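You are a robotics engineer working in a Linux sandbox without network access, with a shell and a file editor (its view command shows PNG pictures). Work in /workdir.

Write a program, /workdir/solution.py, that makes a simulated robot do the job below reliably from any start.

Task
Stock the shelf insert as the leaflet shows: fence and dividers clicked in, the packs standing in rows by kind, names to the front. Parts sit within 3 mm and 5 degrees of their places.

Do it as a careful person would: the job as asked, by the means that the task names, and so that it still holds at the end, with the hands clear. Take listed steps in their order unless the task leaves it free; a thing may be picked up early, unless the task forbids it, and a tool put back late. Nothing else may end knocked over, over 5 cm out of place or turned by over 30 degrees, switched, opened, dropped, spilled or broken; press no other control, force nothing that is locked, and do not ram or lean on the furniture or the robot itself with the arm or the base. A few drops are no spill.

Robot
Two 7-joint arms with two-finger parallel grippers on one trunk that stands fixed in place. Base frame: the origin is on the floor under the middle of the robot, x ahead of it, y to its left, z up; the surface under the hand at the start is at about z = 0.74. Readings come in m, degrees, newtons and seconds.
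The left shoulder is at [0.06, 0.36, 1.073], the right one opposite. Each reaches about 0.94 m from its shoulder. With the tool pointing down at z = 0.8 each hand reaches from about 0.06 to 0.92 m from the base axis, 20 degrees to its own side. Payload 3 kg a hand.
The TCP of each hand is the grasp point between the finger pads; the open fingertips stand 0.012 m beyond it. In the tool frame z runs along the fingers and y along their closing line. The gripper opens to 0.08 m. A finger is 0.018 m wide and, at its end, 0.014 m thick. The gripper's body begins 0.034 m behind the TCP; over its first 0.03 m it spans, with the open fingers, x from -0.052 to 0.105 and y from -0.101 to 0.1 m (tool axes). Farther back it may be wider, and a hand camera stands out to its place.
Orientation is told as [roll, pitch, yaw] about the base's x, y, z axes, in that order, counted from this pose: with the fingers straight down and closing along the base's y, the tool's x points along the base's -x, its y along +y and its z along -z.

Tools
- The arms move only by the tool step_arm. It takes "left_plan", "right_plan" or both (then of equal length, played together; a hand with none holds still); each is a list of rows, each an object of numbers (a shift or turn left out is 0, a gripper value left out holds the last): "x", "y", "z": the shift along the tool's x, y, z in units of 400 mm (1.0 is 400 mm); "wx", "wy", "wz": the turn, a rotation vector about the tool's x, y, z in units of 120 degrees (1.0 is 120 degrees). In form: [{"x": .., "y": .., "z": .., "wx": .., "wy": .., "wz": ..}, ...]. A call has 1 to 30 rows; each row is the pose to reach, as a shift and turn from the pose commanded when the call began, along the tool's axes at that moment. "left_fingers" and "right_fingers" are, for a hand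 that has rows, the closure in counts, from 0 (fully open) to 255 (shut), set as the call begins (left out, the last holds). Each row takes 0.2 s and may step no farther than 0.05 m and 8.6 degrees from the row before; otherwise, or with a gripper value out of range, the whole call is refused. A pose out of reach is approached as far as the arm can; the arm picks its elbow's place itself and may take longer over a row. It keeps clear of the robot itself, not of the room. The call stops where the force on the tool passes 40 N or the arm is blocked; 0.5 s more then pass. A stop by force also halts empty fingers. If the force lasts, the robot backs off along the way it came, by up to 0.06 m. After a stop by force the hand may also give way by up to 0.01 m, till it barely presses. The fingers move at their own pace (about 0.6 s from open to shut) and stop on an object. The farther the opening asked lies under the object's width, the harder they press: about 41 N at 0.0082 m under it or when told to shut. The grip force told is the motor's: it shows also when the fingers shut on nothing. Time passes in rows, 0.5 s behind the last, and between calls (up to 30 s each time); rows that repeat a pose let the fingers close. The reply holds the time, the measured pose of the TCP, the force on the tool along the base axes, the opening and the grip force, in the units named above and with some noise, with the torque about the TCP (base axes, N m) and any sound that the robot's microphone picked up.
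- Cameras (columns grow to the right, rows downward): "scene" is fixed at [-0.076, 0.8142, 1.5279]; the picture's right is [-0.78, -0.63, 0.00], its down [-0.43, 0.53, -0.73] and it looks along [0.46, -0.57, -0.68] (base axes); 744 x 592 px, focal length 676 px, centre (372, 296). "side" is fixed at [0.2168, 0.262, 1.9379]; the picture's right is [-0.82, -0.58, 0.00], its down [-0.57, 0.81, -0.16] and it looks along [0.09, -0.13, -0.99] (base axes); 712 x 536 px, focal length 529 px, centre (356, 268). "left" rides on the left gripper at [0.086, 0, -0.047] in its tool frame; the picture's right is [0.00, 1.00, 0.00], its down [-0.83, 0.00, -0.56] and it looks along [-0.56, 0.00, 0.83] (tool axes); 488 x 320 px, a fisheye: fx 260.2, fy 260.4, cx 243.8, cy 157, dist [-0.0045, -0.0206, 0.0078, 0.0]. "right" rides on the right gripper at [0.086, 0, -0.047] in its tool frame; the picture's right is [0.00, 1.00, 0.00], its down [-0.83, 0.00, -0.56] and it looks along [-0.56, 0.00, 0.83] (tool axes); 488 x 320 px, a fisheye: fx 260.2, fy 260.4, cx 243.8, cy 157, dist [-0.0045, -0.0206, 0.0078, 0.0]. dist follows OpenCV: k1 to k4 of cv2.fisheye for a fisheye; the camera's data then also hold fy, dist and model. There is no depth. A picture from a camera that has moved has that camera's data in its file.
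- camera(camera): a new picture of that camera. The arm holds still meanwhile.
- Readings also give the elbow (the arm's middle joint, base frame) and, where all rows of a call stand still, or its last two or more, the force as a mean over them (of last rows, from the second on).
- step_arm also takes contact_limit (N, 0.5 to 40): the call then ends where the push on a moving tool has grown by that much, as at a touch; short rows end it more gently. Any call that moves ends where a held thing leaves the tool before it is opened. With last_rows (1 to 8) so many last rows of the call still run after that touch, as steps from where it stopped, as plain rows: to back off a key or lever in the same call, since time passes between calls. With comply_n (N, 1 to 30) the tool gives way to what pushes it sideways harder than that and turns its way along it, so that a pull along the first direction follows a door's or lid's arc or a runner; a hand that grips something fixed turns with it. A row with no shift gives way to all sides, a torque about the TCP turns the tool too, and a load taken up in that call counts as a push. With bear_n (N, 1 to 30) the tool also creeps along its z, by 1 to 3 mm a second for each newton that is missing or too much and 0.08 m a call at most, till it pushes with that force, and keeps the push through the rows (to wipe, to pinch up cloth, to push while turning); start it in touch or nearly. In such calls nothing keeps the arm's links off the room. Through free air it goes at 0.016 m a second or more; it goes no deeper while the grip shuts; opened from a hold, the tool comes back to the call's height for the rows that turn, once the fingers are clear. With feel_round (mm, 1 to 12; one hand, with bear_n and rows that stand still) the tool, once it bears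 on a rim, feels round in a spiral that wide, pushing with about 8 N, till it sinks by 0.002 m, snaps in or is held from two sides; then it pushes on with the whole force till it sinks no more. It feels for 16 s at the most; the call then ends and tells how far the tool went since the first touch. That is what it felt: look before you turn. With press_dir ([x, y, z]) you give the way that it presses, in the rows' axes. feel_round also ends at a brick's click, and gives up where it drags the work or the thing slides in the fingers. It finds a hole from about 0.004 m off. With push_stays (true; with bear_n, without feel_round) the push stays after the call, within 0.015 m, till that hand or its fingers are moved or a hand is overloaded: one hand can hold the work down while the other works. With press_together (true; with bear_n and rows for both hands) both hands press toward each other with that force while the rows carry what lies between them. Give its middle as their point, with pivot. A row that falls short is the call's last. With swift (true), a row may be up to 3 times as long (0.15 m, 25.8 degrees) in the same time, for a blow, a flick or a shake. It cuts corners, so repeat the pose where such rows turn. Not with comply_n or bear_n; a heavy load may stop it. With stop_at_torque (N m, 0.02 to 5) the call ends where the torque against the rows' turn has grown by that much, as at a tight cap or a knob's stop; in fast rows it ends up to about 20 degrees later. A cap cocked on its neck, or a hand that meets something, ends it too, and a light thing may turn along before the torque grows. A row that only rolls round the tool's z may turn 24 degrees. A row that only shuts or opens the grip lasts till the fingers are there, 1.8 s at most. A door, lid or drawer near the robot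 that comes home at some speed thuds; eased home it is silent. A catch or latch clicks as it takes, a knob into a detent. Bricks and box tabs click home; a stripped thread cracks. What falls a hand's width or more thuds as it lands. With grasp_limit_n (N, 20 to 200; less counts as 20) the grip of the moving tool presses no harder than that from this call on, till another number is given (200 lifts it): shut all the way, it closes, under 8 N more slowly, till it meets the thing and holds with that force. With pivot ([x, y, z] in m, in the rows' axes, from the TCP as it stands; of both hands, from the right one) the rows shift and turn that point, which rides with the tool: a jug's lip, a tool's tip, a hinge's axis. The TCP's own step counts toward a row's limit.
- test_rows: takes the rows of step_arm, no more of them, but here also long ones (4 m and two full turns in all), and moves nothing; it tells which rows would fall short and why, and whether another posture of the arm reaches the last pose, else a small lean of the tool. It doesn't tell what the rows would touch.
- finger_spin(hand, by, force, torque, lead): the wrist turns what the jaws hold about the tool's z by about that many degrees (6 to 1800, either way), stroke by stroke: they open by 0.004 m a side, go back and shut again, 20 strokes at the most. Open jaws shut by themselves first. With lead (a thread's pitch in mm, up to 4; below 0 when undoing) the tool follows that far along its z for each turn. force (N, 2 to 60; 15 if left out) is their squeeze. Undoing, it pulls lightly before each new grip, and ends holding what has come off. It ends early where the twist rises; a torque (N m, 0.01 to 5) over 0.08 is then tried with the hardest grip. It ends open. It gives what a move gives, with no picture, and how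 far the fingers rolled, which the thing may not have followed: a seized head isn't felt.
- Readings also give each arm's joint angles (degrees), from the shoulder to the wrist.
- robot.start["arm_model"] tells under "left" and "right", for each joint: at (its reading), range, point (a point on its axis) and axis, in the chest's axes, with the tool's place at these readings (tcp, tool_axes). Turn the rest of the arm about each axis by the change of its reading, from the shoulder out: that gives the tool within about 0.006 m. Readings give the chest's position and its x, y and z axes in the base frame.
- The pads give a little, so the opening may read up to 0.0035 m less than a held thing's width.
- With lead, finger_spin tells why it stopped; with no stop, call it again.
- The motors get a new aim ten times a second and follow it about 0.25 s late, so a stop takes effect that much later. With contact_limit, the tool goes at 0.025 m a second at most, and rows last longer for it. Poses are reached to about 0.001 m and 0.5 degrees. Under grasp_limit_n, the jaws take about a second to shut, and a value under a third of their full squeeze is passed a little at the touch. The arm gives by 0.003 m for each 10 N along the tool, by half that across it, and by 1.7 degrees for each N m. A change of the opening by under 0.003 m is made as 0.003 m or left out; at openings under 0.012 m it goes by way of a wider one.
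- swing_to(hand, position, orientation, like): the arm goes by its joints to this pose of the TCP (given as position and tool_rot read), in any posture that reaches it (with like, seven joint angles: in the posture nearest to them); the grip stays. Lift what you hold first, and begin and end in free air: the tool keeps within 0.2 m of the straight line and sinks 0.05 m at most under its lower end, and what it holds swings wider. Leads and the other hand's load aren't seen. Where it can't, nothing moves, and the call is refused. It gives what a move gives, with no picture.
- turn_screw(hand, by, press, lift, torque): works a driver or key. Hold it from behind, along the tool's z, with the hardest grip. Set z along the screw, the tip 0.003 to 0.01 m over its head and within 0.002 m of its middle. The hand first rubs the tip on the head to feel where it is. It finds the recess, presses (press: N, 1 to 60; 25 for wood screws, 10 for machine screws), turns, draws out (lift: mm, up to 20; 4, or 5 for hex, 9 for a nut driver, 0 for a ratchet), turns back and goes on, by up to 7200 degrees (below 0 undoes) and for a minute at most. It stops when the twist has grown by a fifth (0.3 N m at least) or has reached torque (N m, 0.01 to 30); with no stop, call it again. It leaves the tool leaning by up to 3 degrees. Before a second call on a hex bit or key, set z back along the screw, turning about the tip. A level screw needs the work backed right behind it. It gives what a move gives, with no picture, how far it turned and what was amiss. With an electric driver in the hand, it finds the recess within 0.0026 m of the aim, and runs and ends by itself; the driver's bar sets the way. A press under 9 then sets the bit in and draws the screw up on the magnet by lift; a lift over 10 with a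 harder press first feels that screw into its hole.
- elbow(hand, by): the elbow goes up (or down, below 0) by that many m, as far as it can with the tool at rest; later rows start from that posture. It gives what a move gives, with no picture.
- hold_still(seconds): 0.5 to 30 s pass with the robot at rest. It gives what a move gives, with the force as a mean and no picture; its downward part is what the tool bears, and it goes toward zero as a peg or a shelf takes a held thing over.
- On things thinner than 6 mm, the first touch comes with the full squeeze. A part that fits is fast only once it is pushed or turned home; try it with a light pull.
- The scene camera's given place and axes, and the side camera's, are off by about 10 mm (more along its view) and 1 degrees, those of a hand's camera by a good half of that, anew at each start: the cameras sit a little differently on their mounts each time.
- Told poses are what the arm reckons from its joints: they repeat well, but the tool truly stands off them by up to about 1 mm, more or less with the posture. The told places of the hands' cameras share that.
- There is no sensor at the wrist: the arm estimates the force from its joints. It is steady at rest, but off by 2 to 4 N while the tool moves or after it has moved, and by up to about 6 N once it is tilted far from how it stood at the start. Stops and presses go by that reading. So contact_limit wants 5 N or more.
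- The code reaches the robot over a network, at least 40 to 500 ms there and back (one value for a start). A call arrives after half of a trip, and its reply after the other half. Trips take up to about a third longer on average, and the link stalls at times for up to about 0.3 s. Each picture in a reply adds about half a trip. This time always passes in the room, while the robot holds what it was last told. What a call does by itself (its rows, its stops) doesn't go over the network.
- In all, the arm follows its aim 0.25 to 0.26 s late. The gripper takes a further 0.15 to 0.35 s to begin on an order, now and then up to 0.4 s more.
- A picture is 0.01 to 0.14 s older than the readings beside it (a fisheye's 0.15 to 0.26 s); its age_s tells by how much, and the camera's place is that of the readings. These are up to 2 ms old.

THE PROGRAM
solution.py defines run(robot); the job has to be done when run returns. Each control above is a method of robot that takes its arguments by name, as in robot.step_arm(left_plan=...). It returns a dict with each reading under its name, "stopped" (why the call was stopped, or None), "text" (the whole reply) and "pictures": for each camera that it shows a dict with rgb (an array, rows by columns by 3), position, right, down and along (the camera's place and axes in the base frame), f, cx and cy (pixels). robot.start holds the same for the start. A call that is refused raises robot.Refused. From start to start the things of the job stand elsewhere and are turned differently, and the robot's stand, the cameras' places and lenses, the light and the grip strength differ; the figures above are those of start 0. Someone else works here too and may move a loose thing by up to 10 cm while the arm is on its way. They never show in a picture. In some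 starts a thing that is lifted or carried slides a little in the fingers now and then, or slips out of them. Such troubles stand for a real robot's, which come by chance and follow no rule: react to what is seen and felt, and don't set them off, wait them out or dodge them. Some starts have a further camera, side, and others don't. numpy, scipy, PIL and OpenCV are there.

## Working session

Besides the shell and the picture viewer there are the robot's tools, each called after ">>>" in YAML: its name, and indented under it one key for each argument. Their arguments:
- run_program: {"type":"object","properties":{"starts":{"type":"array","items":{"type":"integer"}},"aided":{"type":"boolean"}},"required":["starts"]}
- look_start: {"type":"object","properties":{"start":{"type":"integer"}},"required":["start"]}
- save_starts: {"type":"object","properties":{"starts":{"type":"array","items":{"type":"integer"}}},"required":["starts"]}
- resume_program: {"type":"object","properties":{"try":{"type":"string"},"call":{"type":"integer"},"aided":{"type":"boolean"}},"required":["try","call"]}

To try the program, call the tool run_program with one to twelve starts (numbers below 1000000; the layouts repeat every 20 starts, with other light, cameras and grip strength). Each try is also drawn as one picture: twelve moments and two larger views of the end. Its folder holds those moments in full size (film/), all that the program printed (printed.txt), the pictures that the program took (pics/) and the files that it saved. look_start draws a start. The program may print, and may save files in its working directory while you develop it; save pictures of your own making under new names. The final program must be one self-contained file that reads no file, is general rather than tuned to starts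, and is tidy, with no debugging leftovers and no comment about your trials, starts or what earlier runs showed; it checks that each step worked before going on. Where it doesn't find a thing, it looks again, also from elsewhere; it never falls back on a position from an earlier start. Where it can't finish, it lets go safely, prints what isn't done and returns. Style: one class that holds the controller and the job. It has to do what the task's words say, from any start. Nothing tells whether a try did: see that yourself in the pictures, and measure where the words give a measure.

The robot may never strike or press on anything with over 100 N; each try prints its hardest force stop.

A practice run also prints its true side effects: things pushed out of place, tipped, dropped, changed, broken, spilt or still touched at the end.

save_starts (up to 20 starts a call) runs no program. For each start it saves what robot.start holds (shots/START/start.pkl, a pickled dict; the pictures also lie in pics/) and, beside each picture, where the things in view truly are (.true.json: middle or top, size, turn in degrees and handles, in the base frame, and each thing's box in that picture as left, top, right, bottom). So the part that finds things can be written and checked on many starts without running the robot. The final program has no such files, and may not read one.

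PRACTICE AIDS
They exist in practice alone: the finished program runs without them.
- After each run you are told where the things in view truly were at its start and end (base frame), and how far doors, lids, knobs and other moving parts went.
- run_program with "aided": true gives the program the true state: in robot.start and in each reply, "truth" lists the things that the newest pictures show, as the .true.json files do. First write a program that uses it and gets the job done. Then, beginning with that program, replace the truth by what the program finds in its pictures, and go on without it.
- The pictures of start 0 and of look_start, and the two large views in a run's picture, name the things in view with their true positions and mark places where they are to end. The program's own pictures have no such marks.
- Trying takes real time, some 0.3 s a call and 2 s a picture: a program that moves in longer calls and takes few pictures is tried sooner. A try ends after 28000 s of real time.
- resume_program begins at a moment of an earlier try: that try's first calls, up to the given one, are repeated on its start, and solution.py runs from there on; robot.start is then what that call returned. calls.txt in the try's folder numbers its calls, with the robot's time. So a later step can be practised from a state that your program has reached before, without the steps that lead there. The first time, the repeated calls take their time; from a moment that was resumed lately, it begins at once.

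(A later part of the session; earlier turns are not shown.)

```bash
cd /workdir && wc -l src/* && cat src/a_head.py && cat src/d_arm.py
```

```text
   143 src/a_head.py
   184 src/b_geom.py
   479 src/c_see.py
   258 src/d_arm.py
   412 src/e_plan.py
   350 src/f_job.py
  1826 total
"""Stock the shelf insert: click in the fence and the dividers, then stand the packs in their lanes.

Every thing is described once, as coloured boxes with a print.  That description serves to find the
things in the hand cameras' pictures, to measure their poses and to keep the hands clear of them.
A pose is a 4 x 4 matrix.  A thing's x runs along its length, its front looks along -y, its z is up.
"""
from itertools import islice, product
from types import SimpleNamespace

import cv2
import numpy as np
from scipy import ndimage
from scipy.spatial import ConvexHull, cKDTree
from scipy.spatial.transform import Rotation

TABLE_Z = 0.74
SIDES = {'left': 1, 'right': -1}
SHOULDER = np.array((0.06, 0.36, 1.073))
PARKED_JOINTS = (-20, -30, 0, 125, 0, 80, -20)
DOWN = np.diag((-1.0, 1.0, -1.0, 1.0))  # the tool with its fingers straight down
TIP = 0.012  # how far the fingertips stand beyond the TCP
CAMERA_AT, CAMERA_TILT = (0.086, 0, -0.047), 34.2
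SAFE_Z = TABLE_Z + 0.105  # nothing that stands on the table or in the insert, but the leaflet, is as high

# Pictures for the first survey: the point looked at (y toward the hand's side), distance, tilt and yaw.
SURVEY = [((0.5, 0.55), 0.42, 25, 80), ((0.5, 0.33), 0.42, 25, 80), ((0.45, 0.45), 0.42, 15, 0),
          ((0.68, 0.3), 0.44, 28, 0), ((0.5, 0.5), 0.42, 15, -90), ((0.5, 0.25), 0.42, 15, -90),
          ((0.55, 0), 0.42, 15, -90), ((0.5, 0), 0.42, 20, 0)]
# Pictures of the insert that calibrate a hand's camera: distance, tilt and yaw.
ORBIT = [(0.3, 20, 45), (0.26, 45, 0), (0.3, 5, 0), (0.25, 34, -45), (0.26, 34, -90), (0.3, 10, -90), (0.28, 45, -135)]

STEPS = ('fence', 'divider', 'day', 'night', 'liner')
BLADES, SOFT = ('fence', 'divider'), ('day', 'night')
COUNTS = {'fence': 1, 'liner': 4, 'night': 3, 'day': 5, 'divider': 2}

# Colours as lit from above.  'any' stands for what cannot be foretold.
COLOURS = {
    'table': (130, 99, 69), 'white': (210, 208, 202), 'teal': (86, 128, 132), 'slate': (64, 70, 80),
    'orange': (212, 132, 94), 'maroon': (102, 59, 64), 'lilac': (172, 157, 188), 'indigo': (80, 66, 116),
    'red': (138, 50, 42), 'any': (1, 255, 1),
}
WHITE, ANY = (list(COLOURS).index(name) for name in ('white', 'any'))
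FADED = 0.6  # how far the colour around a print passes for the print's own, as in glare or from afar

TONE_WEIGHTS = (1, 1, 0.4)
EDGE_SHARES = {'day': 0.42, 'night': 0.33}  # soft packs keep less closely to their model's edges
MATCH = 0.7  # the least correlation by which a pack's face is known

FLOOR, GROOVE = 0.014, 0.008  # heights of the insert's floor and grooves
BLADE, FOOT = 0.004, 0.006  # thicknesses of the blade and the foot of fence and dividers
HOVER = 0.05  # how far back from a grip the hand takes its last look
RELEASE = 0.006  # how much wider than a thing the fingers open to let it go
LEANS = (0, *range(-2, -13, -1), *range(3, 13, 3))  # degrees by which a pack may lean forward as it is set down
# In m and degrees: a pack is at its place; it is as close to it as the task asks; it needs no correction.
NEARLY, ALLOWED, EXACTLY = (0.012, 12), (0.003, 5), (0.0015, 2.8)
PRESS = {True: 0.0048, False: 0.0028}  # how far the fingers press on a soft or a rigid thing to slide it
LOST_MOTION = 0.0003  # how far they then go beyond its place
SLIDING_GAP = 0.03  # how far apart the fingers are then
NEIGHBOURHOOD = 0.15  # how far around a thing others may be in the hand's way
LYING = 97  # degrees by which a fence or divider has rolled when it lies on its side
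HANDOVER_AT = (0.52, 0, 1.05)
ROUNDS = 150  # how many steps the job may take
# Shifts, along and across, that are tried in turn when a fence or divider does not go into its groove.
SEARCH = [(0, 0), (-0.0016, 0), (0.0016, 0), (-0.0032, 0), (0.0032, 0), (0, 0.0016), (0, -0.0016)]

# The lanes: offset along the insert's x and distance from pack to pack.
LANES = {'day': (-0.114, 0.0411), 'night': (0, 0.0672), 'liner': (0.114, 0.0512)}

# How freely a thing may move along x, y, z and about them.
FREE, LEVEL = np.ones(6), np.array((1, 1, 0, 0, 0, 1))

# The room that a finger, from its pad, and the rest of the hand take up: boxes in the tool's axes, in mm.
FINGER = [(-9, 9, 0, 14.5, 8, 12), (-9, 9, 0, 16.5, 3, 8), (-9, 9, 0, 18.5, -2, 3), (-9, 9, 0, 20, -6, -2),
          (-11, 11, 2, 26, -34, -6)]
BODY = [(-52, 105, -101, 101, -110, -34), (-65, 65, -65, 65, -300, -110)]

# Boxes of each kind of thing: colour, (x from, to, y from, to, z from, to) and bevel, in mm.
SHAPES = {
    'insert': [('white', (-173, 173, -124.5, 124.5, 0, 8), 0), ('white', (-173, 173, -124.5, -101.5, 0, 14), 0),
               ('white', (-173, 173, 120.5, 124.5, 0, 42), 0), ('white', (-173, -169, -101.5, 124.5, 0, 30), 0),
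               ('white', (169, 173, -101.5, 124.5, 0, 30), 0), ('white', (-169, -66.5, -82.5, 121, 0, 14), 0),
               ('white', (-48, 48, -82.5, 121, 0, 14), 0), ('white', (66.5, 169, -82.5, 121, 0, 14), 0)],
    'leaflet': [('white', (-210, 210, -77, 77, -133, 133), 0)],  # a wedge: its front leans back
    'fence': [('red', (-168, 168, -2, 2, -18, 18), 0), ('red', (-168, 168, -8, 8, -18, -12), 0)],
    'divider': [('slate', (-100.5, 100.5, -2, 2, -26, 26), 0), ('slate', (-100.5, 100.5, -8, 8, -26, -20), 0)],
    'day': [('white', (-45.5, 45.5, -17, 17, -39.5, 39.5), (4, 3, 2))],
    'night': [('orange', (-44, 44, -27.5, 27.5, -39.5, 39.5), (4, 3, 2))],
    'liner': [('lilac', (-47, 47, -22.5, 22.5, -34, 34), 0)],
    'finger': [('any', (-11, 11, -1, 16, -8, 13), 0), ('any', (-12, 12, 4, 28, -40, -6), 0)],
    'hand': [('any', box, 0) for box in BODY],
}

# A face's outward normal and the two directions, right and up, in which its print is given.
FACES = {'top': ((0, 0, 1), (1, 0, 0), (0, 1, 0)), 'bottom': ((0, 0, -1), (1, 0, 0), (0, -1, 0)),
         'front': ((0, -1, 0), (1, 0, 0), (0, 0, 1)), 'back': ((0, 1, 0), (-1, 0, 0), (0, 0, 1)),
         'left': ((-1, 0, 0), (0, -1, 0), (0, 0, 1)), 'right': ((1, 0, 0), (0, 1, 0), (0, 0, 1))}
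# Outlines of the letters, each of height 1: x0, y0, x1, y1, ...; a second outline is a hole.
LETTERS = {
    'D': [(0, 0, .32, 0, .45, .06, .5, .2, .5, .8, .45, .94, .32, 1, 0, 1), (.2, .18, .3, .18, .3, .82, .2, .82)],
    'A': [(0, 0, .2, 0, .22, .24, .33, .24, .35, 0, .55, 0, .45, 1, .1, 1)],
    'Y': [(.16, 0, .36, 0, .36, .38, .52, 1, .33, 1, .26, .7, .19, 1, 0, 1, .16, .38)],
    'N': [(0, 0, .5, 0, .5, 1, 0, 1)],
    'I': [(0, 0, .19, 0, .19, 1, 0, 1)],
    'G': [(.1, 0, .5, 0, .5, .88, .38, 1, .12, 1, 0, .85, 0, .12)],
    'H': [(0, 0, .19, 0, .19, .43, .31, .43, .31, 0, .5, 0, .5, 1, .31, 1, .31, .6, .19, .6, .19, 1, 0, 1)],
    'T': [(.13, 0, .32, 0, .32, .82, .45, .82, .45, 1, 0, 1, 0, .82, .13, .82)],
}

# Prints, in mm: face, colour and an outline, a rectangle (left, bottom, right, top) or a word with its rectangle.
PRINTS = {
    'insert': [('top', 'teal', (-158.8, -122.5, -69.2, -104.5)), ('top', 'orange', (-44.8, -122.5, 44.8, -104.5)),
               ('top', 'indigo', (69.2, -122.5, 158.8, -104.5))],
    'day': [('top', 'teal', (-60, -20, -35.5, -20, -17.2, 20, -60, 20)),
            ('top', 'teal', (-10.3, -10, 22.8, 10.8), 'DAY'),
            ('front', 'teal', (-60, -45, -34, -45, -16, 45, -60, 45)),
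            ('front', 'teal', (-11.3, 7.5, 27.6, 32), 'DAY')],
    'night': [('top', 'white', (-18.5, -1.8, 18.5, 14), 'NIGHT'), ('front', 'white', (-25, -2.4, 25.5, 19.5), 'NIGHT'),
              ('top', 'maroon', (-50, -35, 50, -35, 50, -8, 39, -11, 30, -12, 20, -10.5, 8, -7, 0, -6.2, -8, -7,
                                 -20, -10.5, -30, -12, -39, -11, -50, -8)),
              ('front', 'maroon', (-50, -45, 50, -45, 50, -12, 39, -14.5, 30, -16, 20, -14.3, 8, -10, 0, -8.7, -8, -10,
                                   -20, -14.3, -30, -16, -39, -14.5, -50, -12)),
              ('left', 'maroon', (-35, -45, 35, -12)), ('right', 'maroon', (-35, -45, 35, -12))],
    'liner': [('top', 'indigo', (-50, -9, 50, 9)), ('front', 'indigo', (-50, -40, 50, -6.8)),
              ('left', 'indigo', (-30, -40, 30, -6.8)), ('right', 'indigo', (-30, -40, 30, -6.8))],
}


class Stocker:
    """The controller of the two arms and the job."""

    def __init__(self, robot):
        self.robot, self.reading, self.heard = robot, robot.start, ''
        self.random = np.random.default_rng(0)
        self.palette = np.float32(list(COLOURS.values()))
        self.models = {kind: self.build_model(boxes, PRINTS.get(kind, ()), kind == 'leaflet')
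                       for kind, boxes in SHAPES.items()}
        self.finger_skin = np.vstack([self.skin(box, 4) for box in FINGER])
        self.body_skin = np.vstack([self.skin(box, spacing) for box, spacing in zip(BODY, (9, 16))])
        self.mount, self.footing, self.balance = dict.fromkeys(SIDES, np.eye(4)), dict.fromkeys(SIDES, np.eye(4)), {}
        self.table, self.things, self.last_seen = None, [], np.array((0.5, 0, TABLE_Z))
        self.held, self.parked, self.setbacks = None, set(), 0
        self.searched, self.anchored, self.inspected = True, True, False


    # ------------------------------------------------------------------ arms

    def tool(self, hand):
        return self.footing[hand] @ self.pose(self.reading[hand + '_position'], self.reading[hand + '_tool_rot']) @ DOWN

    def lifted(self, hand, height):
        """The tool's pose, brought straight to a height."""
        return self.raised(self.tool(hand), height - self.tool(hand)[2, 3])

    def opening(self, hand):
        return self.reading[hand + '_width']

    @staticmethod
    def shoulder(hand):
        return SHOULDER * (1, SIDES[hand], 1)

    def bearings(self, hand, poses, roll=0):
        """For tool poses: the bearing from the shoulder, the yaw, and the wrist's roll from the middle of its range.

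        Of the rolls that come to the same, it is the one nearest to the given roll.
        """
        offset = poses[..., :2, 3] - self.shoulder(hand)[:2]
        bearing = np.arctan2(offset[..., 1], offset[..., 0])
        yaw = np.arctan2(-poses[..., 1, 0] - poses[..., 0, 1], poses[..., 1, 1] - poses[..., 0, 0])
        return bearing, yaw, roll + (SIDES[hand] * (yaw - bearing) + np.pi / 4 - roll + np.pi) % (2 * np.pi) - np.pi

    def station(self, hand, pose, roll=0):
        """A tool pose as radius and bearing from the shoulder, height, lean about x and y, and the wrist's roll."""
        bearing, yaw, roll = self.bearings(hand, pose, roll)
        lean = self.between(self.pose(turn=(0, 0, np.degrees(yaw))) @ DOWN, pose)[3:5]
        return np.array((np.linalg.norm((pose[:3, 3] - self.shoulder(hand))[:2]), bearing, pose[2, 3], *lean, roll))

    def here(self, hand):
        return self.station(hand, self.tool(hand), np.radians(self.reading[hand + '_joint angles'][6] + 45))

    def route(self, hand, stations, step, turn):
        """Tool poses through the stations, at most step m and turn degrees apart, with a rest at each."""
        poses = []
        for start, end in zip(stations, stations[1:]):
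            radius, bearing, height, lean_x, lean_y, roll = end - start
            length = np.linalg.norm((radius, bearing * max(start[0], end[0]), height))
            angle = np.degrees(abs(bearing + SIDES[hand] * roll) + np.hypot(lean_x, lean_y))
            for radius, bearing, height, lean_x, lean_y, roll in np.linspace(
                    start, end, int(max(length / step, angle / turn)) + 2)[1:]:
                at = (*self.shoulder(hand)[:2] + radius * np.array((np.cos(bearing), np.sin(bearing))), height)
                upright = self.pose(at, (0, 0, np.degrees(bearing + SIDES[hand] * (roll - np.pi / 4)))) @ DOWN
                poses.append(self.nudged(upright, (0, 0, 0, lean_x, lean_y, 0)))
            poses.append(poses[-1])
        return poses

    def rows(self, hand, poses):
        """The rows that lead through tool poses.  Their turns run on past half a turn without a jump."""
        back, steps = np.linalg.inv(self.tool(hand)), [np.zeros(6)]
        for pose in poses:
            step = self.between(np.eye(4), back @ pose)
            turns = [step[3:] + self.unit(step[3:]) * 2 * np.pi * laps for laps in (0, -1, 1)]
            steps.append(np.r_[step[:3], min(turns, key=lambda turn: np.linalg.norm(turn - steps[-1][3:]))])
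        scaled = steps[1:] / np.repeat((0.4, np.radians(120)), 3)
        return {hand + '_plan': [dict(zip(('x', 'y', 'z', 'wx', 'wy', 'wz'), row)) for row in scaled.tolist()]}

    def strain(self, hand, poses):
        """A quick guess at how awkward tool poses are for an arm: above 1, they are hardly in reach."""
        stretch = np.linalg.norm(poses[..., :3, 3] - 0.21 * poses[..., :3, 2] - self.shoulder(hand), axis=-1)
        return np.maximum(np.abs(stretch - 0.545) / 0.255, np.abs(self.bearings(hand, poses)[2]) / np.pi)

    def reaches(self, hand, stations):
        """Whether the arm can follow the way through the stations from where it is."""
        for step in 0.04, 0.06, 0.09, 0.14, 0.3:
            poses = self.route(hand, [self.here(hand), *stations], step, step * 200)
            poses = [pose for pose, following in zip(poses, poses[1:] + [None]) if pose is not following]
            if len(poses) <= 30:
                break
        try:
            return 'every row is in reach' in self.robot.test_rows(**self.rows(hand, poses))['text']
        except self.robot.Refused:
            return False

    def note(self, reply):
        self.reading = reply
        if self.held:
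            self.held.pose = self.tool(self.held.hand) @ np.linalg.inv(self.held.grip.pose)

    def check_grip(self):
        """Raise if what was held has left the fingers."""
        thing = self.held
        if thing and (self.opening(thing.hand) < max(thing.width - 0.008, thing.width / 2)
                      or 'left the tool' in str(self.reading['stopped'])):
            self.held = None
            self.forget(thing)
            self.log('SLIP', thing.kind, thing.pose[:3, 3].round(3), 'from', thing.taken_from[:3, 3].round(3))
            raise RuntimeError(f'the {thing.kind} slipped out of the fingers')

    def drive(self, hand, stations, step=0.04, **options):
        """Go through the stations.  Tells whether the end was reached; with a contact_limit it may stop early."""
        poses = self.route(hand, [self.here(hand), *stations], step, 6 if self.held else 8)
        for first in range(0, len(poses) - 1, 21):
            part = poses[first:first + 22]
            self.note(self.robot.step_arm(**self.rows(hand, part), **options))
            self.heard += self.reading['text']
            self.check_grip()
            if self.reading['stopped'] and 'contact_limit' in options:
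                return False
            if self.reading['stopped']:
                raise RuntimeError(f'the {hand} arm was stopped: {self.reading["stopped"]}')
            short = np.abs(self.between(self.tool(hand), part[-1])[:3]).max()
            if 'out of reach' in self.reading['text'] and short > 0.003:
                raise RuntimeError(f'the {hand} arm fell short')
        return True

    def move(self, hand, pose, step=0.02, then=(), **options):
        """Go straight to a pose nearby, and then to further ones."""
        roll = self.here(hand)[5]
        return self.drive(hand, [self.station(hand, each, roll) for each in (pose, *then)], step, **options)

    @staticmethod
    def jaws(hand, opening):
        return {hand + '_fingers': int(round(255 * (1 - min(opening / 0.08, 1))))}

    def set_jaws(self, hand, opening, **options):
        """Open or shut the fingers, and wait until they stand still."""
        for _ in range(6):
            before = self.opening(hand)
            self.note(self.robot.step_arm(**{hand + '_plan': [{}] * 2}, **self.jaws(hand, opening), **options))
            now = self.opening(hand)
            if abs(now - opening) < 0.001 or abs(now - before) < 0.0005 and self.reading[hand + '_gripper_force'] > 15:
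                break

    @staticmethod
    def skin(box, spacing):
        """Points all over the surface of a box, given in mm."""
        ends = np.reshape(box, (3, 2))
        points = np.array(list(product(*(np.linspace(*pair, int(np.ptp(pair) / spacing) + 2) for pair in ends))))
        return points[(points[..., None] == ends).any((1, 2))] / 1000

    @staticmethod
    def samples(thing, count=None):
        """A thing's corners and so many points of its surface, in its own axes."""
        return np.vstack((thing.model.corners, thing.model.points[:count]))

    def hand_points(self, opening):
        """Points on the two fingers, and on the rest of the hand, in the tool's axes."""
        finger = self.finger_skin + (0, opening / 2, 0)
        return np.vstack((finger, finger * (1, -1, 1))), self.body_skin

    def room(self, poses, points, things):
        """How far points that ride on the tool stay from everything at these poses."""
        return self.clearance(np.vstack([self.apply(pose, points) for pose in poses]), things).min()

    def obstacles(self, hand, load=None):
        other = self.other(hand)
        return self.but(load) + self.hand_parts(self.tool(other), self.opening(other))

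    def way(self, hand, start, pose, load=None, grip=None):
        """Stations from a station to a pose: up as far as needed to pass over everything, across and down."""
        end = self.station(hand, pose)
        points = np.vstack(self.hand_points(0.08))[::3]
        if load:
            points = np.vstack((points, self.apply(np.linalg.inv(grip), self.samples(load, 200))))
        things = self.obstacles(hand, load)
        for height in np.arange(SAFE_Z, 1.25, 0.012):
            ends = [np.r_[station[:2], max(station[2], height), station[3:]] for station in (start, end)]
            poses = self.route(hand, [ends[0], *ends], 0.025, 10)
            lowest = min((points @ pose[2, :3]).min() + pose[2, 3] for pose in poses)
            if lowest > SAFE_Z and self.room(poses, points, things) > 0.011:
                break
        return [ends[0]] * int(ends[0][2] > start[2]) + [ends[1]] + [end] * int(ends[1][2] > end[2])

    def load(self, hand):
        return self.held if self.held and self.held.hand == hand else None

    def way_to(self, hand, pose):
        """The way from where a hand is, with what it holds, to a pose."""
        load = self.load(hand)
        return self.way(hand, self.here(hand), pose, load, load and load.grip.pose)

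    def travel(self, hand, pose, **options):
        self.drive(hand, self.way_to(hand, pose), **options)

    def park(self, hand):
        """Take an arm out of the way, into its usual posture; by its joints if it cannot get there otherwise."""
        if hand in self.parked:
            return
        pose = self.pose((0.38, 0.5 * SIDES[hand], 1.2)) @ DOWN
        rises = [[self.station(hand, self.lifted(hand, height), self.here(hand)[5])] for height in (1.12, 1.05, 0.98)
                 if height > self.tool(hand)[2, 3]]
        if stations := next((way for way in (self.way_to(hand, pose), *rises) if self.reaches(hand, way)), None):
            self.drive(hand, stations, **{} if self.load(hand) else self.jaws(hand, 0.08))
        odd = np.abs(np.subtract(self.reading[hand + '_joint angles'], PARKED_JOINTS)).max() > 25
        if odd and self.tool(hand)[2, 3] > SAFE_Z + 0.05:
            try:
                self.note(self.robot.swing_to(hand=hand, position=pose[:3, 3].tolist(), orientation=[0, 0, 0],
                                              like=list(PARKED_JOINTS)))
            except self.robot.Refused:
                print(f'The {hand} arm keeps its posture.')
            self.check_grip()
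        self.parked.add(hand)

    def use(self, hand):
        """Give one arm the room over the table, unless the other holds something out to it."""
        if not self.load(self.other(hand)):
            self.park(self.other(hand))
        self.parked.discard(hand)

    @staticmethod
    def other(hand):
        return 'left' if hand == 'right' else 'right'

    def nearer(self, point):
        return min(SIDES, key=lambda hand: np.linalg.norm(point - self.shoulder(hand)))

    # ------------------------------------------------------------------ looking

    def look(self, hand):
        picture = self.robot.camera(camera=hand)['pictures'][hand]
        hands = [part for side in SIDES for part in self.hand_parts(self.tool(side), self.opening(side))]
        return self.develop(hand, picture, hands)

    def facing(self, point, distance, tilt, yaw):
        """The tool pose whose camera looks at a point, tilted from straight down toward the direction yaw."""
        pose = self.pose(point, (0, CAMERA_TILT - tilt, yaw)) @ DOWN
        along = np.array((-np.sin(np.radians(CAMERA_TILT)), 0, np.cos(np.radians(CAMERA_TILT))))
        return pose @ self.pose(-distance * along - CAMERA_AT)

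    def look_from(self, hand, poses):
        """Take a picture from the first of the poses that is clear and in reach."""
        self.use(hand)
        points = np.vstack(self.hand_points(0.08))
        fit = (pose for pose in poses if self.strain(hand, pose) < 1 and self.room([pose], points, self.things) > 0.02)
        for pose in islice(fit, 6):
            stations = self.way_to(hand, pose)
            if self.reaches(hand, stations):
                self.drive(hand, stations, **self.jaws(hand, 0.08))
                return [self.look(hand)]
        return []

    def look_around(self, hand, point, distance):
        """Take pictures of a point from several sides."""
        views, bearing = [], np.degrees(self.bearings(hand, self.pose(point))[0])
        for yaw in bearing + SIDES[hand] * np.array((60, -45, -150)):
            views += self.look_from(hand, [self.facing(point, distance + more, tilt, yaw + off) for more, off, tilt
                                           in product((0, 0.08), (0, -25, 25), (32, 45, 15))])
        return views

    def orbit(self, hand, insert):
        """Take pictures of the insert from all sides."""
        point = insert.pose[:3, 3] + (-0.02, 0, 0.01)
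        return [view for distance, tilt, yaw in ORBIT
                for view in self.look_from(hand, [self.facing(point, distance, tilt, yaw * SIDES[hand])])]

    def survey(self, hand):
        """Take pictures of a hand's half of the table."""
        self.use(hand)
        views, side = [], SIDES[hand]
        for (x, y), distance, tilt, yaw in SURVEY:
            self.travel(hand, self.facing((x, y * side, TABLE_Z), distance, tilt, yaw * side), **self.jaws(hand, 0.08))
            views.append(self.look(hand))
        return views
```

```bash
cd /workdir && cat src/e_plan.py
```

```text
    # ------------------------------------------------------------------ the map of things

    @property
    def insert(self):
        return next(thing for thing in self.things if thing.kind == 'insert')

    def but(self, thing):
        return [other for other in self.things if other is not thing]

    def loose(self):
        """The things that may move without notice."""
        return [thing for thing in self.but(self.held) if thing.kind in STEPS and not thing.clicked]

    def forget(self, thing):
        self.things, self.last_seen, self.searched = self.but(thing), thing.pose[:3, 3], False

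    @staticmethod
    def heading(thing):
        """The direction, in degrees, in which a thing's length runs over the table."""
        x, y = thing.pose[:2, 0 if abs(thing.pose[2, 0]) < 0.8 else 2]
        return np.degrees(np.arctan2(y, x))

    def in_insert(self, pose, margin=0):
        return (np.abs((np.linalg.inv(self.insert.pose) @ pose)[:2, 3]) < self.insert.model.high[:2] + margin).all()

    def remeasure(self, thing, views):
        """Measure a known thing anew, if the views show its place, or forget it if it is gone.  Tells if it is kept."""
        self.explain(views, thing)
        if self.rating(thing, views).shown < 0.05:
            return True
        before = thing.pose
        if self.measure(thing, views).seen:
            return True
        self.log('GONE', thing.kind, before[:3, 3].round(3), thing.marks)
        thing.pose = before
        self.forget(thing)
        return False

    def recheck(self, views):
        """Forget the loose things that the views should show and do not.  Tells whether all are still there."""
        self.explain(views)
        count, ratings = len(self.things), [(thing, self.rating(thing, views)) for thing in self.loose()]
        for thing, rating in ratings:
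            if rating.shown > 0.12 and rating.agreement < 0.35:
                self.log('UNSEEN', thing.kind, thing.pose[:3, 3].round(3), rating.agreement, rating.shown)
                if thing.kind in BLADES:
                    self.remeasure(thing, views)
                else:
                    self.forget(thing)
        return len(self.things) == count

    def watch_insert(self, view):
        """Note if a view shows that the insert has moved.  Tells whether it has stayed."""
        insert, before = self.insert, self.insert.pose
        if self.match_edges(insert, view, 4)[3] < 40:
            return True
        share = self.fit(insert, [view], LEVEL)
        shift, insert.pose = np.linalg.norm(self.between(before, insert.pose)[:3]), before
        self.log('watch', round(share, 2), round(shift * 1000, 1))
        self.anchored &= share > 0.3 and shift < 0.004
        return self.anchored

    def anchor(self):
        """Measure the insert anew from all sides, and let what is in it follow if it has moved.  Gives the views."""
        insert, before, found = self.insert, self.insert.pose, []
        views = [view for hand in SIDES for view in self.orbit(hand, insert)]
        contents = [(thing, np.linalg.inv(before) @ thing.pose)
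                    for thing in self.but(insert) if self.in_insert(thing.pose)]

        def settle(pose):
            insert.pose = pose
            for thing, seat in contents:
                thing.pose = pose @ seat

        for spread in 0, 0.006, 0.012, 0.025, 0.05, 0.05:
            if spread:
                self.explain(views, insert)
                settle(self.evolve(insert.model, before[None], views, LEVEL * np.repeat((spread, 3 * spread), 3)))
            found.append((self.fit(insert, views, LEVEL), insert.pose))
            if found[-1][0] > 0.75:
                break
        share, pose = max(found, key=lambda pair: pair[0])
        settle(pose if share > 0.45 else before)
        self.log('anchor', len(views), len(found), round(share, 2), (self.between(before, pose)[[0, 1, 5]] * (1000, 1000, 57.3)).round(2), self.truth_error(insert))
        if share <= 0.45:
            raise RuntimeError('the insert was not found')
        self.anchored = True
        return views

    def find_in_lanes(self, views):
        """See whether packs that are not on the map stand in their places, or a white one lies in a lane."""
        for kind in LANES:
            for place in self.open_places(kind) if self.missing(kind) else ():
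                thing = self.new_thing(kind, self.insert.pose @ place)
                self.explain(views)
                near = self.best_views(views, thing.pose[:3, 3] + (0, 0, 0.03), 4)
                found = self.trial(thing, near, thing.pose, LEVEL, 0.003, 0)
                there = found.seen and found.gain > 0.35 * found.shown and found.mark > 0.3
                if kind in SOFT:
                    thing.pose = self.insert.pose @ place
                    there = self.match_face(thing, near, 0.02, np.arange(-15, 15.1, 1.5)) > MATCH + 0.1
                if there and self.rests(thing, 0.005) and self.missing(kind):
                    self.things.append(thing)
        for roll in (90, -90) * self.missing('day'):
            lying = self.pose((0, 0, FLOOR + self.models['day'].high[1]), (roll, 0, 0))
            thing = self.new_thing('day', self.insert.pose @ lying)
            self.explain(views)
            near = self.best_views(views, thing.pose[:3, 3] + (0, 0, 0.1), 14)
            score = self.match_face(thing, near, 0.135, np.arange(0, 360, 5))
            self.log('lying', roll, score, thing.pose[:3, 3].round(3))
            if score > MATCH and self.rating(thing, near).gain > 0 and self.missing('day'):
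                self.things.append(thing)

    def find_all(self):
        """Look for the things whose places are not known: near where one was last seen, then everywhere."""
        point = np.r_[self.last_seen[:2], TABLE_Z + 0.03]
        hand, views = self.nearer(point), self.anchor() if self.in_insert(self.pose(point), 0.03) else []
        sources = [lambda: self.look_around(hand, point, 0.3), lambda: self.survey(hand),
                   lambda: self.survey(self.other(hand))]
        for source in sources:
            views += source()
            self.recheck(views)
            for thing in self.loose():
                if np.linalg.norm(thing.pose[:3, 3] - point) < 0.16:
                    self.remeasure(thing, self.best_views(views, thing.pose[:3, 3], 4))
            self.find_in_lanes(views)
            self.search(views, source is sources[-1])
            if not any(map(self.missing, COUNTS)):
                break
        self.searched = True

    # ------------------------------------------------------------------ places

    def places(self, kind):
        """Where the things of a kind belong, in the insert's axes, from the front to the back."""
        height = self.models[kind].high[2]
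        if kind == 'fence':
            return [self.pose((0, -0.0915, GROOVE + height))]
        if kind == 'divider':
            return [self.pose((x, 0.019, GROOVE + height), (0, 0, 90)) for x in (-0.057, 0.057)]
        x, pitch = LANES[kind]
        return [self.pose((x, 0.0155 + (row - (COUNTS[kind] - 1) / 2) * pitch, FLOOR + height))
                for row in range(COUNTS[kind])]

    def likenesses(self, kind, place):
        """The poses in which a thing fills a place: fence and dividers fit either way round."""
        return [place @ self.pose(turn=(0, 0, turn)) for turn in ((0,) if kind in LANES else (0, 180))]

    def miss(self, thing, place):
        """By how many m and degrees a thing misses a place."""
        steps = [self.between(thing.pose, self.insert.pose @ pose) for pose in self.likenesses(thing.kind, place)]
        return np.linalg.norm(steps[0][:3]), np.degrees(min(np.linalg.norm(step[3:]) for step in steps))

    def place_of(self, thing, tolerance=NEARLY):
        """The place that a thing fills, or None."""
        if thing.kind in LANES or thing.clicked:
            for place in self.places(thing.kind):
                if np.less(self.miss(thing, place), NEARLY if thing.clicked else tolerance).all():
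                    return place
        return None

    def open_places(self, kind):
        filled = [self.place_of(thing) for thing in self.but(self.held) if thing.kind == kind]
        return [place for place in self.places(kind) if not any(np.array_equal(place, other) for other in filled)]

    def on_table(self, thing, pose):
        outline = self.apply(pose, thing.model.corners)[:, :2]
        return ((outline > self.table[0] + 0.025) & (outline < self.table[1] - 0.025)).all()

    def spare_places(self, thing, hand, posture, shun=None):
        """Poses, in the insert's axes, in which to set a thing down on the table in a posture, with their costs.

        They keep away from other things, from the table's rim and, above all, from the thing to shun.
        """
        taken = np.vstack([self.apply(other.pose, other.model.points[:200])[:, :2] for other in self.but(thing)])
        spots = np.array(list(product(*(np.arange(low + 0.08, high - 0.08, 0.02) for low, high in self.table.T))))
        free = cKDTree(taken).query(spots)[0]
        away = {side: np.linalg.norm(spots - self.shoulder(side)[:2], axis=1) for side in SIDES}
        rim = np.minimum(spots - self.table[0], self.table[1] - spots).min(1)
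        worth = (4 * np.minimum(free, 0.15) + 3 * np.minimum(rim, 0.22)
                 - np.abs(away[hand] - 0.52) - 0.5 * away[self.other(hand)] - 0.6)
        worth[(free < 0.06) | (away[hand] > 0.76)] = -np.inf
        if shun:
            worth[np.linalg.norm(spots - shun.pose[:2, 3], axis=1) < shun.model.radius + NEIGHBOURHOOD + 0.02] = -np.inf
        goals = []
        while len(goals) < 60 and np.isfinite(worth.max()):
            spot = spots[worth.argmax()]
            for yaw in range(0, 360, 30):
                pose = self.pose(turn=(0, 0, yaw)) @ posture
                pose[:3, 3] = *spot, TABLE_Z - (thing.model.corners @ pose[2, :3]).min()
                outline = self.apply(pose, self.samples(thing, 100))[:, :2]
                if self.on_table(thing, pose) and np.linalg.norm(outline[:, None] - taken[::3], axis=2).min() > 0.03:
                    cost = self.random.uniform(0, 0.3 * thing.tries + self.setbacks) - 2 * worth.max()
                    goals.append((np.linalg.inv(self.insert.pose) @ pose, cost))
            worth[np.linalg.norm(spots - spot, axis=1) < 0.07] = -np.inf
        return goals

    # ------------------------------------------------------------------ planning

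    def grips(self, kind, final):
        """Ways to hold a thing, as tool poses in its axes.  It may be taken askew, as the fingers set it straight.

        For the final move it is held from above.  A fence or divider is held by its blade, or else by its foot.
        """
        half, pack = self.models[kind].high, kind in LANES
        if final:
            shifts, angles = (0, 0.012) if pack else (0, 0.03, 0.06), (0, 12, -12, 24, -24)
            pack_depths = 0.02, 0.015, 0.01
        else:
            shifts, angles = (0, 0.024) if pack else (0, 0.06, 0.8 * half[0]), range(0, 360, 15)
            pack_depths = 0.026, 0.018, 0.012, 0.008
        for axis in (1,) if final else (1, 2):
            foot = axis == 2 and not pack
            width = 2 * half[axis] if pack else FOOT if foot else BLADE
            depths = (0.0053,) if foot else pack_depths if pack else (0.016, 0.011)
            for angle, sense, shift, depth in product(angles, (1, -1), {*shifts, *np.negative(shifts)}, depths):
                shallow = pack and depth < 0.01
                if shallow and angle % 90:
                    continue
                closing, aim = np.eye(3)[axis] * sense, np.array((shift, 0, foot * (FOOT / 2 - half[2])))
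                along = np.eye(3)[0] * np.sin(np.radians(angle)) - np.eye(3)[3 - axis] * np.cos(np.radians(angle))
                entry = ((half + np.sign(along) * aim) / (np.abs(along) + 1e-9)).min()
                pose = np.eye(4)
                pose[:3] = np.transpose((np.cross(closing, along), closing, along, aim - along * (entry - depth + TIP)))
                for skew in (0,) if foot or pack and final else (0, 8, -8, 16, -16):
                    if depth - width / 2 * np.sin(np.radians(abs(skew))) < 0.004:
                        break
                    cost = (abs(shift) * 8 - depth * 30 + 3 * shallow + abs(skew) / (8 if pack else 15)
                            + self.random.uniform(0, 0.4) * self.setbacks)
                    yield SimpleNamespace(pose=pose, taken=pose @ self.pose(turn=(skew, 0, 0)), width=width,
                                          depth=depth, shallow=shallow, cost=cost, openings={})

    def hand_fits(self, pose, opening, things):
        """Whether the hand can come to a pose along its fingers without touching anything."""
        fingers, body = self.hand_points(opening)
        poses = [pose @ self.pose((0, 0, -back)) for back in (0, 0.025, 0.05)]
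        return self.room(poses, fingers, things) > 0.0005 and self.room(poses, body, things) > 0.004

    def pick_opening(self, thing, grip, things):
        """How far to open the fingers to come around a thing among others, or None if there is no room for that."""
        taken, shut = thing.pose @ grip.taken, self.hand_points(grip.width + 0.002)[0]
        if (self.room([taken], self.body_skin, [thing]) > 0.003
                and self.room([thing.pose @ grip.pose], shut, [thing]) > 0 and self.room([taken], shut, things) > 0):
            for opening in np.minimum(grip.width + np.array((0.018, 0.009)), 0.08):
                fingers = self.hand_points(opening)[0]
                if self.room([taken], fingers, [thing]) > -0.002 and self.hand_fits(taken, opening, things):
                    return opening
        return None

    def release_pose(self, thing, grip, goal):
        """The tool pose at which to let go of a thing at a goal, or None if there is no room.

        The packs in a lane stand too close for a finger to pass between.  So a pack is set on its edge, leaning
        away from its neighbour, and rocks upright as the fingers leave.  Failing that, it is let go a little higher.
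        """
        goal, half, opening = self.insert.pose @ goal, thing.model.high, grip.width + RELEASE
        others, in_lane = self.but(thing), thing.kind in LANES and self.in_insert(goal)
        near = [other for other in others if np.linalg.norm((other.pose - goal)[:3, 3]) < other.model.radius + 0.1]
        body = thing.model.points[thing.model.points[:, 2] > 0.008 - half[2]]
        lifts = np.arange(0, 0.015, 0.001) if in_lane and grip.depth < 0.011 else (0,)
        for lift, lean in product(lifts, LEANS if in_lane else (0,)):
            edge = self.pose((0, -np.sign(lean) * half[1], -half[2]))
            pose = goal @ edge @ self.pose((0, 0, lift), (lean, 0, 0)) @ np.linalg.inv(edge)
            if self.room([pose @ grip.pose], self.hand_points(opening)[0], near) > 0.0008 and (
                    not in_lane or self.room([pose], body, near) > 0.001):
                return pose @ grip.pose if self.hand_fits(pose @ grip.pose, opening, others) else None
        return None

    def effort(self, hand, poses):
        """What it costs to bring the tool to poses; leaning it to point back at the shoulder costs most."""
        lean, strain = np.degrees(np.arccos(np.clip(-poses[..., 2, 2], -1, 1))), self.strain(hand, poses)
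        outward = (self.unit(poses[..., :2, 3] - self.shoulder(hand)[:2]) * poses[..., :2, 2]).sum(-1)
        cost = strain ** 4 + lean / 25 + (lean / 45) ** 2 * (1 - outward)
        return np.where((lean < 76) & (strain < 1.05), cost, np.inf)

    def may_take(self, hand, thing, grip):
        """Whether a hand has room for a grip."""
        if hand not in grip.openings:
            things = self.obstacles(hand, thing) if self.held else self.but(thing)
            grip.openings[hand] = self.pick_opening(thing, grip, things)
        return grip.openings[hand] is not None

    def carries(self, hand, thing, grip, pose):
        """Whether an arm reaches a thing with a grip and can then bring the tool to a pose."""
        self.use(hand)
        pick = thing.pose @ grip.taken
        stations = self.way_to(hand, pick @ self.pose((0, 0, -HOVER)))
        stations.append(self.station(hand, pick, stations[-1][5]))
        return self.reaches(hand, stations + self.way(hand, stations[-1], pose, thing, grip.pose))

    def plan(self, thing, goals, final=False):
        """The easiest way to take a thing to one of the goals, which are given for each hand with their costs."""
        grips, options = list(self.grips(thing.kind, final)), []
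        for hand in filter(goals.get, goals):
            poses, costs = (np.array(column) for column in zip(*goals[hand]))
            for grip in grips:
                cost = grip.cost + self.effort(hand, thing.pose @ grip.taken)
                if cost < np.inf:
                    totals = cost + costs + self.effort(hand, self.insert.pose @ poses @ grip.pose)
                    options += [(totals[index], hand, grip, poses[index]) for index in np.argsort(totals)[:12]
                                if totals[index] < np.inf]
        clear = (option for option in sorted(options, key=lambda option: option[0])
                 if self.may_take(option[1], thing, option[2]) and self.release_pose(thing, *option[2:]) is not None)
        for _, hand, grip, goal in islice(clear, 24 if final else 60):
            if self.carries(hand, thing, grip, self.release_pose(thing, grip, goal)):
                self.log('plan', hand, round(_, 2), 0, grip.width, grip.depth, grip.pose[:3, 3].round(3), (thing.pose @ grip.taken)[:3, 2].round(2), self.release_pose(thing, grip, goal)[:3, 2:].T.round(3))
                return SimpleNamespace(hand=hand, grip=grip, goal=goal, final=final)
        self.log('no plan', final, len(options))
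        return None

    def plan_final(self, thing):
        """A way to take a thing straight to its place, if its turn has come."""
        places = self.open_places(thing.kind)
        if not places or any(map(self.open_places, STEPS[:STEPS.index(thing.kind)])):
            return None
        place = places[0] if thing.kind in LANES else min(places, key=lambda place: self.miss(thing, place)[0])
        return self.plan(thing, dict.fromkeys(SIDES, [(pose, 0) for pose in self.likenesses(thing.kind, place)]), True)

    def plan_aside(self, thing, posture, hands=SIDES, shun=None):
        return self.plan(thing, {hand: self.spare_places(thing, hand, posture, shun) for hand in hands})

    def stances(self, thing, way):
        """Tool poses in which both fingertips stand on a thing to slide it some way: on a pack, behind its middle."""
        frame, upright = self.pose(thing.pose[:3, 3], (0, 0, self.heading(thing))), thing.pose[2, 2] > 0.99
        trailing = -0.006 * np.clip(way @ frame[:3, 1] / 0.002, -1, 1) * (thing.kind in LANES)
        for turn in (90, -90) if upright else range(0, 360, 15):
            above = frame @ self.pose((0, trailing, 0.1), (0, 0, turn))
            tips = self.apply(above, np.array([(0, 0.022, 0), (0, -0.022, 0)]))
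            drops, which = np.hstack([self.trace(tip, np.array([(0, 0, -1.0)]), [thing])[:2] for tip in tips])
            if which.min() == 0 and np.ptp(drops) < 0.005:
                for lean in (0,) if upright else (0, 20, -20, 35, -35):
                    yield (above @ self.pose((0, 0, 0.009 * np.sin(np.radians(abs(lean))) - drops.min()), (0, lean, 0))
                           @ DOWN @ self.pose((0, 0, -TIP)))

    def plan_slide(self, thing, goal):
        """A way to press two fingertips on a thing and to slide it to a goal."""
        way, nearer = (goal - thing.pose)[:3, 3], self.nearer(thing.pose[:3, 3])
        options = [(self.effort(hand, start) + (hand != nearer), hand, start)
                   for start in self.stances(thing, way) for hand in SIDES]
        for cost, hand, start in sorted(options, key=lambda option: option[0]):
            end = goal @ np.linalg.inv(thing.pose) @ start
            poses = (self.nudged(start, self.between(start, end) * share)
                     for share in np.linspace(0, 1, 3 + int(np.linalg.norm(way) / 0.04)))
            if cost < np.inf and all(self.hand_fits(pose, SLIDING_GAP, self.but(thing)) for pose in poses):
                self.use(hand)
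                stations = self.way_to(hand, start)
                if self.reaches(hand, stations + [self.station(hand, end, stations[-1][5])]):
                    return SimpleNamespace(hand=hand, start=start, end=end)
        return None

    def plan_drag(self, thing):
        """A way to slide a thing to where there is room for the fingers around it."""
        others, skin = self.but(thing), self.samples(thing, 500)
        wedged = self.settled(thing, thing.pose) is None
        grips = [grip for grip in self.grips(thing.kind, False) if (thing.pose @ grip.taken)[2, 2] < -0.9
                 and (wedged or np.array_equal(grip.pose, grip.taken)) and self.pick_opening(thing, grip, [])]
        points = skin[self.apply(thing.pose, skin)[:, 2] > self.apply(thing.pose, skin)[:, 2].min() + 0.003]
        turns, give, most = ((0,), 0.002, 0.0045) if wedged else ((0, 0.3, -0.3), 0.001, 0.0015)
        squeeze = np.clip(self.room([thing.pose], points, others) - give, -most, 0.001)

        def goals(distances):
            for distance, turn, bearing in product(distances, turns, np.radians(range(0, 360, 30))):
                step = np.array((distance * np.cos(bearing), distance * np.sin(bearing), 0, 0, 0, turn))
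                shares = np.linspace(0, 1, 6 + int(distance / 0.02))[1:]
                poses = [self.nudged(thing.pose, step * share) for share in shares]
                if self.on_table(thing, poses[-1]) and self.room(poses, points, others) > squeeze:
                    yield poses[-1]

        def fits(grip, goal, spare):
            return all(self.hand_fits(goal @ grip.taken, grip.width + more, others) for more in (spare, 0.002))

        for distances in (*np.arange(0.008, 0.03, 0.003), 0.04, 0.06, 0.09), (0.13, 0.18):
            for spare, goal in product((0.024, 0.011, 0.003), goals(distances)):
                if any(fits(grip, goal, spare) for grip in grips) and (plan := self.plan_slide(thing, goal)):
                    return plan
        return None

    def plan_handover(self, thing):
        """A way to hold a thing out in the air, so that the other hand can take it from its top side."""
        grips = [grip for grip in self.grips(thing.kind, False) if not grip.shallow]
        seconds = [grip for grip in grips if grip.pose[2, 2] < -0.45 and grip.depth > 0.015 and grip.pose[0, 3] != 0
                   and np.array_equal(grip.pose, grip.taken)]
        airs = np.tile(self.pose(HANDOVER_AT), (1500, 1, 1))
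        airs[:, :3, :3] = Rotation.from_quat(self.random.normal(size=(len(airs), 4))).as_matrix()

        def efforts(hand, grip):
            tools = airs @ grip.pose
            return self.effort(hand, tools) + np.where(SIDES[hand] * tools[:, 1, 2] < -0.3, 0, np.inf)

        options = []
        for hand in SIDES:
            takes = np.array([efforts(self.other(hand), second) + second.cost for second in seconds])
            for grip in grips:
                cost = grip.cost + self.effort(hand, thing.pose @ grip.taken)
                if cost < np.inf and self.may_take(hand, thing, grip):
                    totals = 2 * cost + efforts(hand, grip) + takes
                    options += [(row.min(), hand, grip, second, airs[row.argmin()])
                                for row, second in zip(totals, seconds)
                                if row.min() < np.inf and grip.pose[0, 3] * second.pose[0, 3] < 0]

        def apart(grip, second, air):
            parts = self.hand_parts(air @ grip.pose, grip.width)
            return self.room([air @ second.pose], np.vstack(self.hand_points(second.width + 0.018)), parts) > 0.012

        clear = (option for option in sorted(options, key=lambda option: option[0]) if apart(*option[2:]))
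        for _, hand, grip, second, air in islice(clear, 40):
            if self.carries(hand, thing, grip, air @ grip.pose):
                self.log('handover', hand, round(_, 2), 0, grip.width, grip.depth, grip.pose[:3, 2:].T.round(3), second.pose[:3, 2:].T.round(3), (air @ grip.pose)[:3, 2].round(2), (air @ second.pose)[:3, 2].round(2))
                return SimpleNamespace(hand=hand, grip=grip, air=air)
        self.log('no handover', len(options))
        return None
```

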